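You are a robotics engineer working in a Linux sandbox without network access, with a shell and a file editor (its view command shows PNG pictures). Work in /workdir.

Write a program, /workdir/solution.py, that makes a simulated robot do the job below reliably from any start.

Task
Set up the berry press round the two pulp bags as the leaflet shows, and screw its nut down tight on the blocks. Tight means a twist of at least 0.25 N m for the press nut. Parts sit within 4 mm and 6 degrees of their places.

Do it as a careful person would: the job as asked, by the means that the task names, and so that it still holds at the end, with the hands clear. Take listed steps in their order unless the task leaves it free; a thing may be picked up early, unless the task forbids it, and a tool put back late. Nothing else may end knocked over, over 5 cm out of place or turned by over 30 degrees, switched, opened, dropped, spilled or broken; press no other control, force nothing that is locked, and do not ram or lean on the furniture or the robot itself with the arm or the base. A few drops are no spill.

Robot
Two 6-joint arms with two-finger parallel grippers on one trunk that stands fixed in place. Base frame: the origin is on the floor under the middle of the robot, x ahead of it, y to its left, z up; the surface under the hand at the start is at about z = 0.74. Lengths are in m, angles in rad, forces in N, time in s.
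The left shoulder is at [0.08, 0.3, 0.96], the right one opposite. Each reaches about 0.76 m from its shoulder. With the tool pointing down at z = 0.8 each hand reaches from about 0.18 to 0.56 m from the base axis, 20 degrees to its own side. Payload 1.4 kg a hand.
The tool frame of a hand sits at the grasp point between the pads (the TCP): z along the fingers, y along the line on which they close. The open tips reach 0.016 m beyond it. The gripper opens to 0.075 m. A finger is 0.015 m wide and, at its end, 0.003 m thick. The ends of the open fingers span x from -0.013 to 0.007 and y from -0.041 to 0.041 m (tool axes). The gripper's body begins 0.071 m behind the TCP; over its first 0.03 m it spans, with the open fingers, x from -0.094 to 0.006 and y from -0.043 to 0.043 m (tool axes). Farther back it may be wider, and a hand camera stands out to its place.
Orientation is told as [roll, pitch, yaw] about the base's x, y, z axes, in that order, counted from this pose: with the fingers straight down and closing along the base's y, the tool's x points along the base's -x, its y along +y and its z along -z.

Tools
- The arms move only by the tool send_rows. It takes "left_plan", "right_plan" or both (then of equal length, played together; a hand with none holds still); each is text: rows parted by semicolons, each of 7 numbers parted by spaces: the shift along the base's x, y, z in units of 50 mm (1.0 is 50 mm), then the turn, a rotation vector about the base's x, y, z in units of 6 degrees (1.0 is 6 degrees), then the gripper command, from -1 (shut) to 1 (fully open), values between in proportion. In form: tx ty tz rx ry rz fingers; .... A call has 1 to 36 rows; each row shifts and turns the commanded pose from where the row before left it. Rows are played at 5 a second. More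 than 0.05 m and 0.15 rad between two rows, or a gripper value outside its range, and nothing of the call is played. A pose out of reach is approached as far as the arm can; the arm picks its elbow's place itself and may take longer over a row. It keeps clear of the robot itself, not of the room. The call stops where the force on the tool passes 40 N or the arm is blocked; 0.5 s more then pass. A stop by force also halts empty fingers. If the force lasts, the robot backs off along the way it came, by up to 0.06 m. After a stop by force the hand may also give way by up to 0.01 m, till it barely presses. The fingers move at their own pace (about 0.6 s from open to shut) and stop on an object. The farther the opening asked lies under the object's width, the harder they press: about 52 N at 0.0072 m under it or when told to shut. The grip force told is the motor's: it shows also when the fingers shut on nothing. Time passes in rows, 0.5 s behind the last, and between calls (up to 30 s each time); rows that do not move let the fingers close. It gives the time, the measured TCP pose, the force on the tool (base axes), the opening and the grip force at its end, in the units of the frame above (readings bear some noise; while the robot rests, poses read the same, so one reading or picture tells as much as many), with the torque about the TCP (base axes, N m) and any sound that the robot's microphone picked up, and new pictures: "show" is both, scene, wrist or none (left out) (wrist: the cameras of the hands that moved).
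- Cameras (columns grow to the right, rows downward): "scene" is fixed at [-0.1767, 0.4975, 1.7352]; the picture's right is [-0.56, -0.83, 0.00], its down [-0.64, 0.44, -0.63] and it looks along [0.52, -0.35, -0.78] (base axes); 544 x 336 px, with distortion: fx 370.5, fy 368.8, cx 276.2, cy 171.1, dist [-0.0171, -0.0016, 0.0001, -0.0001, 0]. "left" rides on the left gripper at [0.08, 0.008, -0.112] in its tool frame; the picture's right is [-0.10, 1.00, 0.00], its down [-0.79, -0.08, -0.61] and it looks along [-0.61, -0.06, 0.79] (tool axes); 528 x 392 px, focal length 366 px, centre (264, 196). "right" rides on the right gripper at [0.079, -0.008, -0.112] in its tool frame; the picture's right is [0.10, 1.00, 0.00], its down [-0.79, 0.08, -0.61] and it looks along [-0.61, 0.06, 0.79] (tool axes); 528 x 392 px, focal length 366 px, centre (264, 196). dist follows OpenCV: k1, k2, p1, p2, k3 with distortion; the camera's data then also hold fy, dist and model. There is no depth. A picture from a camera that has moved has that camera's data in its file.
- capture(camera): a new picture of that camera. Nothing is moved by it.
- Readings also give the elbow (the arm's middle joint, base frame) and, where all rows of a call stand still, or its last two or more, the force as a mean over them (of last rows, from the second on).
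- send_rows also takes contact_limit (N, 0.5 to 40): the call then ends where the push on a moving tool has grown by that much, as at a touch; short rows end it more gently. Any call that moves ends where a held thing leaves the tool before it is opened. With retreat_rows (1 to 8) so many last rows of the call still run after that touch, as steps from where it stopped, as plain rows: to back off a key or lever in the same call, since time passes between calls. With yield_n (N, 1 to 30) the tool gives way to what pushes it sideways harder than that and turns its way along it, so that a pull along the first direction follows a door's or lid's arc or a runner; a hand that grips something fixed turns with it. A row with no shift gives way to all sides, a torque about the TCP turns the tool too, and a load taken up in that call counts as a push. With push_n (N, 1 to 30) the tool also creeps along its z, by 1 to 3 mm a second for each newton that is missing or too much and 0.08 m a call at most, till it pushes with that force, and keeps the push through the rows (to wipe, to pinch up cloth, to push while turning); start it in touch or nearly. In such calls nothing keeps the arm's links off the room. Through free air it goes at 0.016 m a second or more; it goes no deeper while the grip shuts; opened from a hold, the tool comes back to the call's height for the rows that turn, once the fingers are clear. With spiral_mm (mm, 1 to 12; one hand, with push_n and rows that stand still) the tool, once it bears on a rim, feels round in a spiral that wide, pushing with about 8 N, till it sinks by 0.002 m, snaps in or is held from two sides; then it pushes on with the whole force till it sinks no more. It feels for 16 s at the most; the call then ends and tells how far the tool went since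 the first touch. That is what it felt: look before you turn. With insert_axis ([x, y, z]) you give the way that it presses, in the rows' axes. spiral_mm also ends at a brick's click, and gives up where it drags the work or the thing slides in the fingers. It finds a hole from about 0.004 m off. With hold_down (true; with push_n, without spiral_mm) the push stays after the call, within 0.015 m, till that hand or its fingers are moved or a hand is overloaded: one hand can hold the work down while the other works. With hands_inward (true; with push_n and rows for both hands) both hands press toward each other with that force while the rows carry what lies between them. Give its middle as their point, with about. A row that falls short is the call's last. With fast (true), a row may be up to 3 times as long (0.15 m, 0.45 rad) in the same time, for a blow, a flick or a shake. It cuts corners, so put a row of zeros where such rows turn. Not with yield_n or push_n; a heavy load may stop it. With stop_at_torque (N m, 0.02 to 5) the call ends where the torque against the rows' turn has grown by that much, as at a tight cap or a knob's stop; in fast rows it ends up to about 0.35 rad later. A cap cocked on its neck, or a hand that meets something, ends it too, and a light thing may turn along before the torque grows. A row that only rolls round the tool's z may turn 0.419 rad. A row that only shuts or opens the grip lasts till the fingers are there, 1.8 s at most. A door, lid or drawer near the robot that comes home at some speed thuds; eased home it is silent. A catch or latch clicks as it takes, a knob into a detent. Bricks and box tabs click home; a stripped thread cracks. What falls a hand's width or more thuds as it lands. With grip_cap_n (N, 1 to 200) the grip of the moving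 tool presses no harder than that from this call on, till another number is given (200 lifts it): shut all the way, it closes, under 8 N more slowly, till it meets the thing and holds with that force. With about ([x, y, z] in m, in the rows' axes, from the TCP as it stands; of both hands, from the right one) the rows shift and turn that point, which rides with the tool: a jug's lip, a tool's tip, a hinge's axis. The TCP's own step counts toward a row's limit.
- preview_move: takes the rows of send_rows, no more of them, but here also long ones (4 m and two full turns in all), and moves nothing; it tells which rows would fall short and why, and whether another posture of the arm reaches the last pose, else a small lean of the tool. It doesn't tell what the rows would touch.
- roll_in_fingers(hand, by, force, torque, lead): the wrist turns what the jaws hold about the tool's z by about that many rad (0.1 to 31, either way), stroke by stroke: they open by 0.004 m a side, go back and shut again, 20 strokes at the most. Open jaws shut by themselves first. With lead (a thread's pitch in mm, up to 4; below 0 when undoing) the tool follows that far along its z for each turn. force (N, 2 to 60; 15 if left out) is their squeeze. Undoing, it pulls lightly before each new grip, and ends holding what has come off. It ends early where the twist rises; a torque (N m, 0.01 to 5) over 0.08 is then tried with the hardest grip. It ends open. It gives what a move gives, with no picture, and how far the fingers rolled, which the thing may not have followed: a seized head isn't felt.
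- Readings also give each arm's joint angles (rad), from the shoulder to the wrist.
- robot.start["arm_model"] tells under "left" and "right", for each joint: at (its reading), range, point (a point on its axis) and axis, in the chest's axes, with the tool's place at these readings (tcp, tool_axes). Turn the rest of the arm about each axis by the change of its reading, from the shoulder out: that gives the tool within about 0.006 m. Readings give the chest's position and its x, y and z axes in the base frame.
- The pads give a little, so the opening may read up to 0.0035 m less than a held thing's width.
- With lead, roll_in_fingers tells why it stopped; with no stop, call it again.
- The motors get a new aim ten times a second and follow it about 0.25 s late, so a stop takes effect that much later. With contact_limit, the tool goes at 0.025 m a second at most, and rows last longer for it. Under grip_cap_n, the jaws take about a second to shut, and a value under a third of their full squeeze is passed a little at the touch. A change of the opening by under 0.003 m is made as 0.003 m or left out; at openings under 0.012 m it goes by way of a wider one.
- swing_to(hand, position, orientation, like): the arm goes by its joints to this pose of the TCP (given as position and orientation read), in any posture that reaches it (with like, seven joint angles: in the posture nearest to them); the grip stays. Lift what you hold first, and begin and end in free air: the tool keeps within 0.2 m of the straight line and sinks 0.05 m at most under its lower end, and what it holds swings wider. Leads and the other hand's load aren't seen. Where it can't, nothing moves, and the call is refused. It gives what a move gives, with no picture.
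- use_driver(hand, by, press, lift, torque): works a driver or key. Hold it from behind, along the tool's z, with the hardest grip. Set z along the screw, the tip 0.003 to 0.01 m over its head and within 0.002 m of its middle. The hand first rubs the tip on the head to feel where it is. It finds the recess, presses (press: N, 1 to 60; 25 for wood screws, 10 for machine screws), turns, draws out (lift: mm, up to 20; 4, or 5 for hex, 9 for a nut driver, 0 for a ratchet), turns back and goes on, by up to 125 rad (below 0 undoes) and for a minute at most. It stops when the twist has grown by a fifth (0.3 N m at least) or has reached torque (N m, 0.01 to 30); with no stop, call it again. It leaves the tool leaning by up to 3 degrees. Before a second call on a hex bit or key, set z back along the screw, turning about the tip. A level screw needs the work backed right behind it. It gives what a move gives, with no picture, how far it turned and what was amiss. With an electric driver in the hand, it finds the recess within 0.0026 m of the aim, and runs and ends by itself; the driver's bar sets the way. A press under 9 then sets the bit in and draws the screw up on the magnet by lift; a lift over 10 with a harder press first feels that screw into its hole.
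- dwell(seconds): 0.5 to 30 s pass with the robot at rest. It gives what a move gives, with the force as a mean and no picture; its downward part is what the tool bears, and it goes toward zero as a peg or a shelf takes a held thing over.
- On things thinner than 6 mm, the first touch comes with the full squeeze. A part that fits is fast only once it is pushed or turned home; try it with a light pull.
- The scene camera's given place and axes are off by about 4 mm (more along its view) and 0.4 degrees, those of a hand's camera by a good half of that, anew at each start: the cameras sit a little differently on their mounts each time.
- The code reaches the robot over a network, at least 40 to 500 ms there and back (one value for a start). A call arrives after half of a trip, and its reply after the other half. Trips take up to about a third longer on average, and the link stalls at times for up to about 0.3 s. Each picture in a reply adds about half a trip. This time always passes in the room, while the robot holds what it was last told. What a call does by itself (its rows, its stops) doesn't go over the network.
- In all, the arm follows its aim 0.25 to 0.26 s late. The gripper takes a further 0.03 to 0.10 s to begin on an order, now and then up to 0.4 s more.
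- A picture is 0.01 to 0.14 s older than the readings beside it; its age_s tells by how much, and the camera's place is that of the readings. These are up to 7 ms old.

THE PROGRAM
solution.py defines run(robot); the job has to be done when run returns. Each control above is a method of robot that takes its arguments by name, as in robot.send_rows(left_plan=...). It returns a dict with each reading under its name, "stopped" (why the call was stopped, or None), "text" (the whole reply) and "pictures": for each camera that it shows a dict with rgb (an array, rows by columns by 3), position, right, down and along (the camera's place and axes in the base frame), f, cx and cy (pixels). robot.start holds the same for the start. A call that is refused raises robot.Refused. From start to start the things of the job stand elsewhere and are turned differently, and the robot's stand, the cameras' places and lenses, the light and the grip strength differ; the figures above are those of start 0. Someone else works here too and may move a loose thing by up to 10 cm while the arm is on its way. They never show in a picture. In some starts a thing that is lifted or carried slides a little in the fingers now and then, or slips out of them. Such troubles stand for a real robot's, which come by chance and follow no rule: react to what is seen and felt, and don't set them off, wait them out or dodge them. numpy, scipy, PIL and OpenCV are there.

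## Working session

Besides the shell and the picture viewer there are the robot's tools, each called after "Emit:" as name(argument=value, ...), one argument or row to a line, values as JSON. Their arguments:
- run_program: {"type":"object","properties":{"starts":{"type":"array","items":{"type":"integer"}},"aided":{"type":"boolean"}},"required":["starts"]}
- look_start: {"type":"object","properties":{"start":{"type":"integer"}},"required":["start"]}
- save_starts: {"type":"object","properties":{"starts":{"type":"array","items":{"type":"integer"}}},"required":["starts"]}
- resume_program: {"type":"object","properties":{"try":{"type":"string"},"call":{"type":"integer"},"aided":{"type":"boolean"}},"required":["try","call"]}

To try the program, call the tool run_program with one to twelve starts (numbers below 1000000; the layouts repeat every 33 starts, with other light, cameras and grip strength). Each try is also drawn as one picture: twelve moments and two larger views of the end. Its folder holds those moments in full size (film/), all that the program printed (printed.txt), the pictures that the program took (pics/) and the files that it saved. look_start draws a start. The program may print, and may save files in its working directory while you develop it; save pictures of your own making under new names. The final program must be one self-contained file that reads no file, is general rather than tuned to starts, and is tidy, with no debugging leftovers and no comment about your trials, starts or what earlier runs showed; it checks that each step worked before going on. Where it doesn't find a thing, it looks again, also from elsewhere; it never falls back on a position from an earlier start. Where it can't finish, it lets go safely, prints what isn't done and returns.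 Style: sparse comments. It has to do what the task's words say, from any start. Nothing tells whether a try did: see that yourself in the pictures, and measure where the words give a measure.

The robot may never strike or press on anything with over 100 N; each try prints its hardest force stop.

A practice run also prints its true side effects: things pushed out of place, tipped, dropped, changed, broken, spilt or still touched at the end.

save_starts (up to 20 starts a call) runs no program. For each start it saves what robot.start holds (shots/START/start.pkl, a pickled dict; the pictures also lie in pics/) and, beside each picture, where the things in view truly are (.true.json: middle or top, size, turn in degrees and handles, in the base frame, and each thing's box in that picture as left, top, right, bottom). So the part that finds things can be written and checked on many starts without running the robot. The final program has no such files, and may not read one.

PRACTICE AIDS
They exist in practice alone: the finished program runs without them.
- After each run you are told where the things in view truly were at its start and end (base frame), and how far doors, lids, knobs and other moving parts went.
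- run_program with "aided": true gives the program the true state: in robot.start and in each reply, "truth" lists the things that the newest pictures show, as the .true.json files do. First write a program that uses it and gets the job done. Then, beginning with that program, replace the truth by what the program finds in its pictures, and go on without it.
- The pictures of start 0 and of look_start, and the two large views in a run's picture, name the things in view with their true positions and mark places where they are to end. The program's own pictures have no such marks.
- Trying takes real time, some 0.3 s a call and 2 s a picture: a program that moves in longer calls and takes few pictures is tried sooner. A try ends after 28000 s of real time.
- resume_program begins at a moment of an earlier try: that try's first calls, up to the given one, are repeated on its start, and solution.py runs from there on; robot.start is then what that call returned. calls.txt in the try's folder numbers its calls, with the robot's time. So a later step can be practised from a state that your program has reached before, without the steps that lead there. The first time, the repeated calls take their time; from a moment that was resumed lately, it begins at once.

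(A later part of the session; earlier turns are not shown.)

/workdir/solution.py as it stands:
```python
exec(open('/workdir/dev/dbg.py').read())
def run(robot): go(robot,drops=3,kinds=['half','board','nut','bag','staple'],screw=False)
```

```bash
cd /workdir && ls && wc -l src/* && cat dev/build.sh && cat dev/lg.sh && ls runs | tail -20
```

```text
dev
pics
runs
shots
solution.py
src
start0
v
   120 src/p1_base.py
   169 src/p2_mesh.py
   108 src/p3_shapes.py
    80 src/p4_view.py
   115 src/p5_arm.py
    98 src/p6_drive.py
   190 src/p7_scene.py
   249 src/p8_find.py
   451 src/p90_plan.py
    72 src/p91_goals.py
   473 src/p92_job.py
  2125 total
#!/bin/bash
# build.sh final|dev
cd /workdir
if [ "$1" = final ]; then cat $(ls src/p[0-9]*.py | sort) | cat -s | python3 -c "
import sys,re
s=sys.stdin.read()
s=re.sub(r'\n+(def |class |# -----)', r'\n\n\n\1', s)
s=re.sub(r'(# -----[^\n]*(?:\n#[^\n]*)*)\n\n\n', r'\1\n\n', s)
sys.stdout.write(s)" > solution.py
else rm -rf /workdir/frozen; printf "exec(open('/workdir/dev/dbg.py').read())\ndef run(robot): go(robot)\n" > solution.py; fi
wc -l solution.py
#!/bin/bash
# lg.sh run [from to]  : outline, or all lines between two calls
f=$(ls -d /workdir/runs/$1*)/log.txt
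if [ -z "$2" ]; then grep -E 'PICK|RESULT|RECOVER|FORGET|TEXT|SHOVE|Error|STROKE . hard' $f | sed -E 's/ +/ /g; s/ [0-9]+s / /; s/ width.*//; s/\. / /g' | cut -c1-${W:-150}
else awk -v a=$2 -v b=$3 '{c=substr($1,2)+0; if(c>=a&&c<=b)print}' $f | sed -E 's/ +/ /g; s/ [0-9]+s / /; s/\. / /g' | cut -c1-${W:-170}; fi
026_start126
027_start109
028_start0
029_start201
029_start214
030_start105
031_start105
032_start105
033_start200
033_start202
033_start205
033_start215
033_start216
033_start217
034_start218
034_start221
034_start222
034_start223
034_start226
034_start227
```

```bash
cd /workdir && cat src/p92_job.py
```

```text
# ---------------------------------------------------------------- the job

# postures of the left arm, high over the table, from which the two cameras between them see all of it
TOUR = np.array([[0.2, -0.08, 1.71, 1.36, 1.75, 0.61], [-0.17, 0.09, 1.49, 1.37, 0.98, 1.44],
                 [-0.14, -0.21, 1.59, 1.32, 1.48, 1.72], [-0.46, 0.39, 0.99, 1.32, 1.54, 1.77],
                 [-0.42, 0.23, 1.27, 1.36, 1.72, 0.57], [-0.47, -0.11, 1.82, 1.31, 1.31, -1.43]])
PARTS = dict(leaflet=1, bag=2, half=2, holder=1, board=2, block=2, nut=1, staple=2)
GRIP_FORCE = dict(bag=30, half=45, staple=25, board=30, block=30, nut=40)
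FIRST_LIMIT = dict(bag=0.8, half=0.7, staple=0.75, board=0.7, block=0.6, nut=0.8)
FRESH_GRIP = spread(1, (1.5, 1, 1.5))
SLIDE = spread((2, 0.3, 2), (0.5, 3, 0.5))
# how a load may have slid: a factor on SLIDE, a swing about the pads in degrees, and the better fit that this asks for
SLIDES = [(0.02, 0, 0), (1, 0, 0.04), (16, 0, 0.1)] + [(9, swing, 0.16) for swing in (-100, -75, -50, -25, 25, 50, 75, 100)]
LET_GO = spread((2, 2, 1.2), (1.2, 1.2, 3))
JOSTLED = spread((0.7, 0.7, 0.1), (0.1, 0.1, 0.7))
TOUCH, TIGHTENING_FORCE = 24, 14.5


class Job:
    def __init__(self, robot):
        self.driver = Driver(robot)
        self.arms = self.driver.arms
        self.scene = Scene(self.arms)
        self.planner = Planner(self.scene)
        self.hints = {kind: [] for kind in PARTS}
        self.close_ups, self.cranking, self.tight = [], None, False

    def other(self, arm):
        return self.arms[arm is self.arms[0]]

    # ------------------------------------------------------------ moving

    def follow(self, arm, corners, pace, look=False, origin=None, **options):
        reply = self.driver.play({arm: self.driver.paced(arm, corners, pace, origin)}, 3, look=look, **options)
        if arm.load and arm.opening < 0.003:
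            self.lose(arm.load, f"slipped from the {arm.side} hand")
        if reply["halted"]:
            raise Setback(f"the {arm.side} arm was stopped")
        return reply["shots"]

    def travel(self, arm, goal, look=False):
        for attempt in range(3):
            corners = self.planner.route(arm, goal)
            if corners is not None:
                return self.follow(arm, corners, 0.022 if arm.load else 0.03, look)
            if attempt < 2:
                self.get_clear(arm)
            if attempt == 0 and np.abs(goal - arm.own(TOUR[0])).max() > 0.1:
                self.park(self.other(arm))
        raise Setback(f"the {arm.side} arm has no clear way")

    def park(self, arm):
        if np.abs(arm.q - arm.own(TOUR[0])).max() > 0.1:
            self.travel(arm, arm.own(TOUR[0]))

    def slide(self, arm, T, pace=0.01, look=False, **options):
        """Moves the hand in a straight line to its true pose T."""
        q = arm.reach(between(arm.hand(), T, 5))[1:]
        if arm.slack(q).min() < -0.06:
            raise Setback(f"the {arm.side} arm can't reach")
        return self.follow(arm, q, pace, look, **options)

    def rise(self, arm, height=LIFT[2], look=False):
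        return self.follow(arm, [arm.raised(arm.q, h) for h in np.linspace(0, height, 5)[1:]], 0.01, look)

    def get_clear(self, arm):
        self.follow(arm, self.planner.way_out(arm), 0.01, free=False)

    def settle(self, arm, T, within=0.0015):
        for tries in range(4):
            error = gap(arm.hand(), T)
            if tries > 1 and norm(error[:3]) > 0.007:
                raise Setback(f"the {arm.side} hand is blocked")
            if tries == 3 or norm(error[:3]) + 0.04 * norm(error[3:]) < within:
                break
            self.slide(arm, T, 0.005)

    # ------------------------------------------------------------ looking

    def see(self, shots):
        """Takes pictures into the estimate, and returns each thing's fit."""
        fits = [self.scene.observe(shot) for shot in shots]
        return {t: pooled([f[t] for f in fits]) for t in self.scene.things}

    def mind(self, arm, shots):
        """Follows the load. That it has slid in the fingers is believed only if it makes for a clearly better fit."""
        scene, thing, tries = self.scene, arm.load, []
        before, about = scene.state(), carried(thing.T[:3, 3])
        for doubt, swing, handicap in SLIDES:
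            if swing and (tries[0][1].count < 40 or better(*tries[:3])[0] > 0.4):
                break
            scene.restore(before)
            scene.loosen(thing, doubt * about @ SLIDE @ about.T)
            thing.T = pose(turn(Y, swing * DEG)) @ thing.T
            fit = self.see(shots)[thing]
            tries.append((fit.edges * min(fit.colour / 0.5, 1) - handicap * max(70 / (fit.count + 1), 1), fit, scene.state()))
            if not swing and (fit.count < 15 or fit.good and fit.edges > (0.5 if doubt >= 1 else 0.72)):
                break
        _, fit, state = better(*tries)
        scene.restore(state)
        if not fit.good and fit.count >= 40:
            raise Setback(f"the {thing.kind} has shifted in the {arm.side} hand")

    def lose(self, thing, why):
        self.forget(thing)
        raise Setback(f"the {thing.kind} {why}")

    def forget(self, thing):
        self.hints[thing.kind] = [thing.where()]
        if thing.holder:
            thing.holder.load = None
        self.scene.things.remove(thing)
        if thing.kind == "holder":
            self.scene.things = [t for t in self.scene.things if t.kind != "staple" or norm(t.middle() - thing.middle()) > 0.05]

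    def watch(self, arm, thing, busy=None):
        q = self.planner.watching(arm, thing, busy)
        arm.asked = 0
        return [] if q is None else self.travel(arm, q, True)

    def tour(self, jitter):
        shots = []
        for arm in self.arms:
            arm.asked = 0
            if self.scene.table is not None:
                self.park(arm)
        for q in TOUR + jitter * self.planner.rng.uniform(-1, 1, TOUR.shape) * (0.1, 0, 0, 0.1, 0.25, 0.25):
            paths = {arm: self.driver.paced(arm, [arm.own(q)], 0.035) for arm in self.arms}
            shots += self.driver.play(paths, 3, look=True)["shots"]
        return shots

    def missing(self):
        return [kind for kind, count in PARTS.items() for _ in range(count - len(self.scene.of(kind)))]

    def survey(self):
        """Looks the table over, drops the things that are no longer where they were, and finds all that is missing."""
        scene, shots, self.close_ups = self.scene, [], []
        for attempt in range(3):
            fresh, first = self.tour(attempt > 0), scene.table is None
            shots = fresh + shots[:12]
            if first:
                find_press(scene, shots)
                if not scene.things:
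                    continue
            else:
                for thing in scene.things[1:]:
                    scene.loosen(thing, JOSTLED)
                fits = [scene.observe(shot) for shot in fresh]
                enclosed = scene.of("bag") * (not free_sides(scene, "half"))
                for thing in scene.things[1:]:
                    if thing in scene.things and thing not in enclosed and sum(int(f[thing].bad) - int(f[thing].good) for f in fits) > 0:
                        self.forget(thing)
            hull = Hull(scene, shots)
            scene.table = hull.table() if first else scene.table
            found = [self.find(shots, hull, kind, not first) for kind in self.missing()]
            if first:
                recalibrate(scene, shots)
            elif any(found):
                self.see(shots + self.close_ups)
            count_staves(scene, shots)
            if not self.missing() or attempt and not any(kind in PLACES for kind in self.missing()):
                return
        raise Setback("not found: " + ", ".join(self.missing() if scene.things else ["press"]))

    def find(self, shots, hull, kind, closely):
        """Adds a thing of this kind to the scene if there is one more of them."""
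        scene, hints = self.scene, list(self.hints[kind])
        if kind == "staple":
            hints += [holder.T @ pose(p=(x * MM, 0, 4 * MM)) for holder in scene.of("holder") for x in SEATS]
        if kind in PLACES and self.hints[kind]:
            hints += [place_of(scene, kind, side) for side in free_sides(scene, kind)]
        loaded = kind == "holder" and not scene.of("staple")
        best = guess_lying(scene, shots, hull, "loaded_holder" if loaded else kind, hints)
        if closely and kind in PLACES and best[0] < SURE + 0.05:
            lumps = Hull(scene, shots, step=0.008, count=(110, 188, 27)).lumps(kind, scene.table)
            for point in itertools.islice(lumps, 3):
                close_ups = self.look_at(point)
                best = better(best, guess_lying(scene, close_ups, hull, kind, hints))
                if best[0] < SURE + 0.1:
                    best = better(best, guess_tumbled(scene, shots, close_ups, kind, point))
                if best[0] > SURE:
                    break
        if best[1] is not None:
            hull.clear(SHAPES[kind], best[1])
            return scene.add(kind, *best[1:])

    def look_at(self, point):
        shots = []
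        for arm in self.arms:
            for q in self.planner.lookouts(arm, point):
                shots += self.travel(arm, q, True)
            self.park(arm)
        self.see(shots)
        self.close_ups += shots
        return shots

    # ------------------------------------------------------------ handling

    def approach(self, arm, thing, target, above=LIFT):
        """Brings the hand over a tool pose that goes with a thing, and makes sure that nothing there has been moved."""
        self.park(self.other(arm))
        self.scene.loosen(thing, spread((3, 3, 0), (0, 0, 2)))
        fits = self.see(self.travel(arm, arm.reach(shifted(target(), above)), True))
        if not fits[thing].good and not fits[thing].bad:
            fits[thing] = self.see(self.watch(self.other(arm), thing, arm.reach(target())))[thing]
        for near, fit in fits.items():
            loose = near.kind in GRIPS and not near.side and norm(near.middle() - thing.middle()) < 0.15
            if not fit.good if near is thing else loose and fit.gone:
                self.lose(near, "is not where it was")
        self.settle(arm, shifted(target(), above), 0.003)

    def pick(self, arm, thing, grip, width, above=LIFT):
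        target = lambda: thing.T @ grip
        costs = self.planner.hold_costs(arm, thing, target()[None], width[None], [above])
        arm.asked = min(width + PICK_GAPS[costs.argmin()], WIDEST)
        self.approach(arm, thing, target, above)
        shots = self.slide(arm, target(), 0.007, True, contact_limit=TOUCH)
        if norm(gap(arm.hand(), target())[:3]) > 0.008:
            raise Setback(f"the {arm.side} hand can't get down to the {thing.kind}")
        if self.see(shots)[thing].gone:
            self.lose(thing, "is not where it was")
        self.settle(arm, target(), 0.002)
        self.driver.jaws(arm, 0, 6, grip_cap_n=GRIP_FORCE[thing.kind])
        if abs(arm.opening - width) > 0.008 or arm.opening < 0.003:
            self.driver.jaws(arm, width + PICK_GAPS[-1], 4)
            self.lose(thing, "was not gripped")
        along_pads = gap(pose(), inv(target()) @ arm.hand()) * (1, 0, 1, 0, 1, 0)
        held = inv(grip @ nudged(pose(), along_pads))
        arm.load, about = thing, carried(held[:3, 3])
        self.scene.put(thing, held, about @ FRESH_GRIP @ about.T, arm)
        self.mind(arm, self.rise(arm, look=True))

    def put(self, arm, sites):
        """Sets the load down at the first of the sites, or at another if that suits the grip better."""
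        thing, helper = arm.load, self.other(arm)
        target = lambda shift=0: shifted(site.where(), shift) @ inv(thing.T)
        for _ in range(2):
            site = self.planner.landing(arm, sites) or sites[0]
            self.mind(arm, self.travel(arm, arm.reach(target(site.entry[0])), True))
            q = arm.reach(target())[None]
            if arm.slack(q)[0] > -0.03 and self.planner.clearance(arm, q, arm.opening, [thing])[0] > self.planner.margin / 2:
                break
        else:
            raise Setback(f"the {thing.kind} can't be put down with this grip")
        watched = self.watch(helper, thing, arm.reach(target(site.entry[-1])))
        both = lambda shots: shots + [self.driver.capture(helper) for _ in watched]
        if watched:
            self.mind(arm, [self.driver.capture(arm)] + watched)
        for allowed in (0.004, 0.006, 0.008):
            self.mind(arm, both(self.slide(arm, target(site.entry[-1]), look=True)))
            self.settle(arm, target(site.entry[-1]))
            self.mind(arm, both(self.slide(arm, target(), 0.005, True, free=False)))
            error, height = gap(site.where(), thing.where()), gap(site.rest(), thing.where())[2]
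            if (error[2] < allowed or thing.kind == "staple" and height < 0.016) and norm(error[3:]) < 7 * DEG:
                break
        else:
            raise Setback(f"the {thing.kind} doesn't go down")
        if norm(error[:2]) > 0.0015 and thing.kind != "staple":
            self.settle(arm, target(), 0.002)
        self.let_go(arm, nudged(site.rest(), gap(site.where(), thing.where()) * (1, 1, 0, 0, 0, 1)))
        for neighbour in self.scene.things:
            if neighbour.side:
                self.scene.loosen(neighbour, JOSTLED)
        good = self.see(both(self.rise(arm, look=True)))[thing].good
        if not good or site.side and misfit(self.scene, thing, site.side) > 0.6:
            self.scene.loosen(thing, LET_GO)
            if not any([self.see(self.watch(a, thing))[thing].good for a in (arm, helper)]) and not good:
                self.lose(thing, "is not where it was put")

    def let_go(self, arm, T):
        thing, arm.load = arm.load, None
        self.scene.put(thing, T, LET_GO)
        self.follow(arm, [arm.q], 0.01, free=False)
        self.driver.jaws(arm, arm.opening + RELEASE_GAP + 0.001, 3)

    def put_aside(self, arm):
        """Sets the load down out of the way, by feel if the pictures don't show how it sits in the fingers."""
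        thing = arm.load
        self.get_clear(arm)
        site = self.planner.landing(arm, stands_of(self.scene, thing.kind)) or self.planner.landing(arm, self.planner.spots(thing))
        try:
            if site is None:
                raise Setback(f"there is nowhere to put the {thing.kind} down")
            self.put(arm, [site])
        except Setback:
            if not arm.load or not self.planner.may_drop(thing):
                raise
            self.feel_down(arm)

    def feel_down(self, arm):
        drop = apply(arm.load.where(), arm.load.shape.verts)[:, 2].min() - TABLE
        self.driver.play({arm: self.driver.paced(arm, [arm.raised(arm.q, -drop)], 0.005)}, free=False, contact_limit=12)
        self.let_go(arm, arm.load.where())
        self.rise(arm)

    def set_upright(self, thing):
        """Takes a thing that has tumbled and lets it go low over the table, so that it tips back onto its foot."""
        plan = self.planner.righting(thing)
        if plan:
            arm, grip, width, T = plan
            self.pick(arm, thing, grip, width, (thing.T @ grip)[:3, :3] @ BACK_OFF)
            self.mind(arm, self.travel(arm, arm.reach(shifted(T @ inv(thing.T), LIFT)), True))
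            self.slide(arm, T @ inv(thing.T), 0.007, free=False)
            self.let_go(arm, thing.where())
            self.slide(arm, arm.hand() @ pose(p=BACK_OFF), 0.005, free=False)
            self.rise(arm)
        return bool(plan)

    def shove(self, thing):
        """Pushes or draws a thing that can't be gripped where it lies to a better place."""
        plan = self.planner.shove(thing)
        if plan:
            arm, tool, shift, on_top, outcome = plan
            touch, arm.asked = inv(thing.T) @ tool, 0
            self.approach(arm, thing, lambda: thing.T @ touch)
            self.slide(arm, shifted(thing.T @ touch, 0.004 * UP * on_top), 0.007, free=False)
            q = arm.reach(shifted(thing.T @ touch, np.linspace(0, 1, 9)[:, None] * shift))
            q += arm.give(q, TIP, DRAG_FORCE * on_top)
            self.follow(arm, q[:1], 0.005, free=False)
            self.follow(arm, q, 0.006, free=False, origin=q[0])
            self.slide(arm, shifted(arm.hand(), -0.006 * unit(shift) * (not on_top) + 0.01 * UP), free=False)
            self.rise(arm)
            thing.T = outcome
        return bool(plan)

    def review(self, kind):
        """Notes which parts of a kind sit in their places. A near miss passes once it has been tried again,
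        and a part that others cover is seen too poorly to be judged closely."""
        covered = any(t.side for later in list(PLACES)[list(PLACES).index(kind) + 1:] for t in self.scene.of(later))
        for thing in self.scene.of(kind):
            side = min((1, -1)[:PARTS[kind]], key=lambda side: misfit(self.scene, thing, side))
            limit = 2.0 if covered else 1.0 if thing.side else min(FIRST_LIMIT[kind] + 0.15 * max(thing.tries - 1, 0), 1.0)
            thing.side = side if misfit(self.scene, thing, side) < limit else None

    def install(self, kind):
        """Makes one move toward filling the places of a kind of part."""
        scene, sides = self.scene, free_sides(self.scene, kind)
        if kind == "staple" and 1 in sides:
            for thing in scene.of(kind):
                thing.side = None
        things = [t for t in scene.of(kind) if not t.side]
        astray = [(t, side) for t in things for side in sides if t.tries and misfit(scene, t, side) < 4]
        if astray:
            things, sides = [astray[0][0]], [astray[0][1]]
        sites = [s for side in sides[:2 if kind in HALF_ROUND else 1] for s in sites_of(scene, kind, side)]
        for self.planner.margin in MARGINS:
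            move = self.planner.choose(things, sites, stands_of(scene, kind))
            if move:
                break
        if move:
            arm, thing, grip, site = move
            self.pick(arm, thing, GRIPS[kind].T[grip], GRIPS[kind].width[grip])
            self.put(arm, [site] + [s for s in sites if s.side == site.side])
            thing.tries += site.side is not None
        elif astray and misfit(scene, *astray[0]) < 1:
            things[0].side = sides[0]
        else:
            self.ready(things)
        self.review(kind)

    def ready(self, things):
        """Makes one of some things fit to be gripped, and looks for it again."""
        for self.planner.margin, thing in itertools.product(MARGINS, things):
            lying = apply(thing.T, thing.shape.verts)[:, 2].min() < TABLE + 0.0025
            means = [self.shove] * bool(lying) + [self.set_upright]
            if any(move(thing) for move in means[::-1 if upset(thing.kind, thing.T[2, :3]) > 10 * DEG else 1]):
                self.forget(thing)
                return self.survey()
        raise Setback(f"no way to move a {things[0].kind} was found")

    # ------------------------------------------------------------ the nut

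    def play(self, nut):
        """How far the nut still is above the blocks."""
        return nut.T[2, 3] - max(block.T[2, 3] for block in self.scene.of("block")) - BLOCK_HEIGHT * MM

    def stroke(self, nut, hard):
        """Pushes a handle round with the shut fingertips. Returns whether the nut held against the push."""
        plan = self.planner.stroke(nut, hard, self.cranking)
        if plan is None:
            raise Setback("the nut's handles can't be reached")
        arm, R, start, touch, end = plan
        self.cranking, centre, radius = arm, nut.T[:3, 3], CRANK[0]
        tool = lambda a, ahead=0: pose(R, apply(flat(*centre, a), CRANK - ahead * Y) - R @ TIP)
        tip = lambda near: near + wrap(azimuth(apply(arm.hand(), TIP) - centre) - near)
        self.park(self.other(arm))
        arm.asked = 0
        self.travel(arm, arm.reach(shifted(tool(start), CRANK_LIFT)))
        free = max(end, touch - max(self.play(nut) - 1.2 * MM, 0) / PITCH * 2 * math.pi)
        self.slide(arm, tool(start))
        self.follow(arm, arm.reach(tool(np.linspace(start, free, 16))), 0.008, free=False)
        now, ahead, held = tip(free), 0.009, False
        while free > end and not held and (now > end or ahead > 0.009) and now > end - 30 * DEG:
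            reply = self.driver.play({arm: arm.reach(tool(now, ahead))[None]}, 3, free=False)
            before, now = now, tip(now)
            force = np.dot(reply.get(arm.side + "_mean force", reply[arm.side + "_contact_force"]), turn(UP, now) @ Y)
            stalled = (before - now) * radius < 0.005
            held = reply["halted"] or stalled and (not hard or ahead > 0.055 or ahead > 0.03 and force > TIGHTENING_FORCE)
            ahead = ahead + 0.004 if stalled else max(ahead - 0.004, 0.009)
        turned = max(touch - now, 0)
        nut.T = shifted(nut.T @ flat(0, 0, 0, -turned), -turned / (2 * math.pi) * PITCH * UP)
        self.scene.loosen(nut, spread((0.2, 0.2, 0.5), (0.2, 0.2, 8)))
        self.slide(arm, tool(now + 10 * DEG), free=False)
        if not self.see(self.rise(arm, CRANK_LIFT[2], True))[nut].good:
            self.lose(nut, "is not seen on the spindle")
        return held

    def screw_down(self):
        nut = self.scene.of("nut")[0]
        if self.stroke(nut, False) and self.stroke(nut, True):
            if self.play(nut) > 0.002:
                raise Setback("the nut sticks before it reaches the blocks")
            self.tight = True

    # ------------------------------------------------------------ the whole

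    def recover(self):
        """Puts down what is held, lifts the hands clear and takes a fresh look."""
        for arm in self.arms:
            arm.bias = np.zeros(6)
            if arm.load:
                self.put_aside(arm)
            for _ in range(4):
                if self.scene.table is not None and arm.hand()[2, 3] < TABLE + 0.12:
                    self.get_clear(arm)
        self.survey()

    def work(self):
        setbacks, unsure = [], True
        for _ in range(90):
            try:
                if unsure:
                    self.recover()
                    for kind in PLACES:
                        self.review(kind)
                unsure, kinds = False, [kind for kind in PLACES if free_sides(self.scene, kind)]
                if kinds:
                    self.install(kinds[0])
                elif not self.tight:
                    self.screw_down()
                else:
                    return
            except Setback as setback:
                print(f"Setback: {setback}.")
                setbacks, unsure = setbacks + [str(setback)], True
                for arm in self.arms:
                    self.planner.shunned[arm].append(arm.hand())
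                if len(setbacks) > 14 or setbacks[-3:] == setbacks[-1:] * 3 and setbacks[-1].startswith("no"):
                    return

    def withdraw(self):
        for arm in self.arms:
            try:
                if arm.load:
                    self.feel_down(arm)
                if self.scene.things:
                    self.park(arm)
            except Setback as setback:
                print(f"Setback: {setback}.")

    def report(self):
        undone = [f"a {kind} is not in its place" for kind in PLACES for _ in free_sides(self.scene, kind)]
        undone += ["the nut is not tight"] * (not self.tight)
        print("Not done: " + "; ".join(undone) + "." if undone else "The press is set up and its nut is tight.")


def run(robot):
    job = Job(robot)
    job.work()
    job.withdraw()
    job.report()
```

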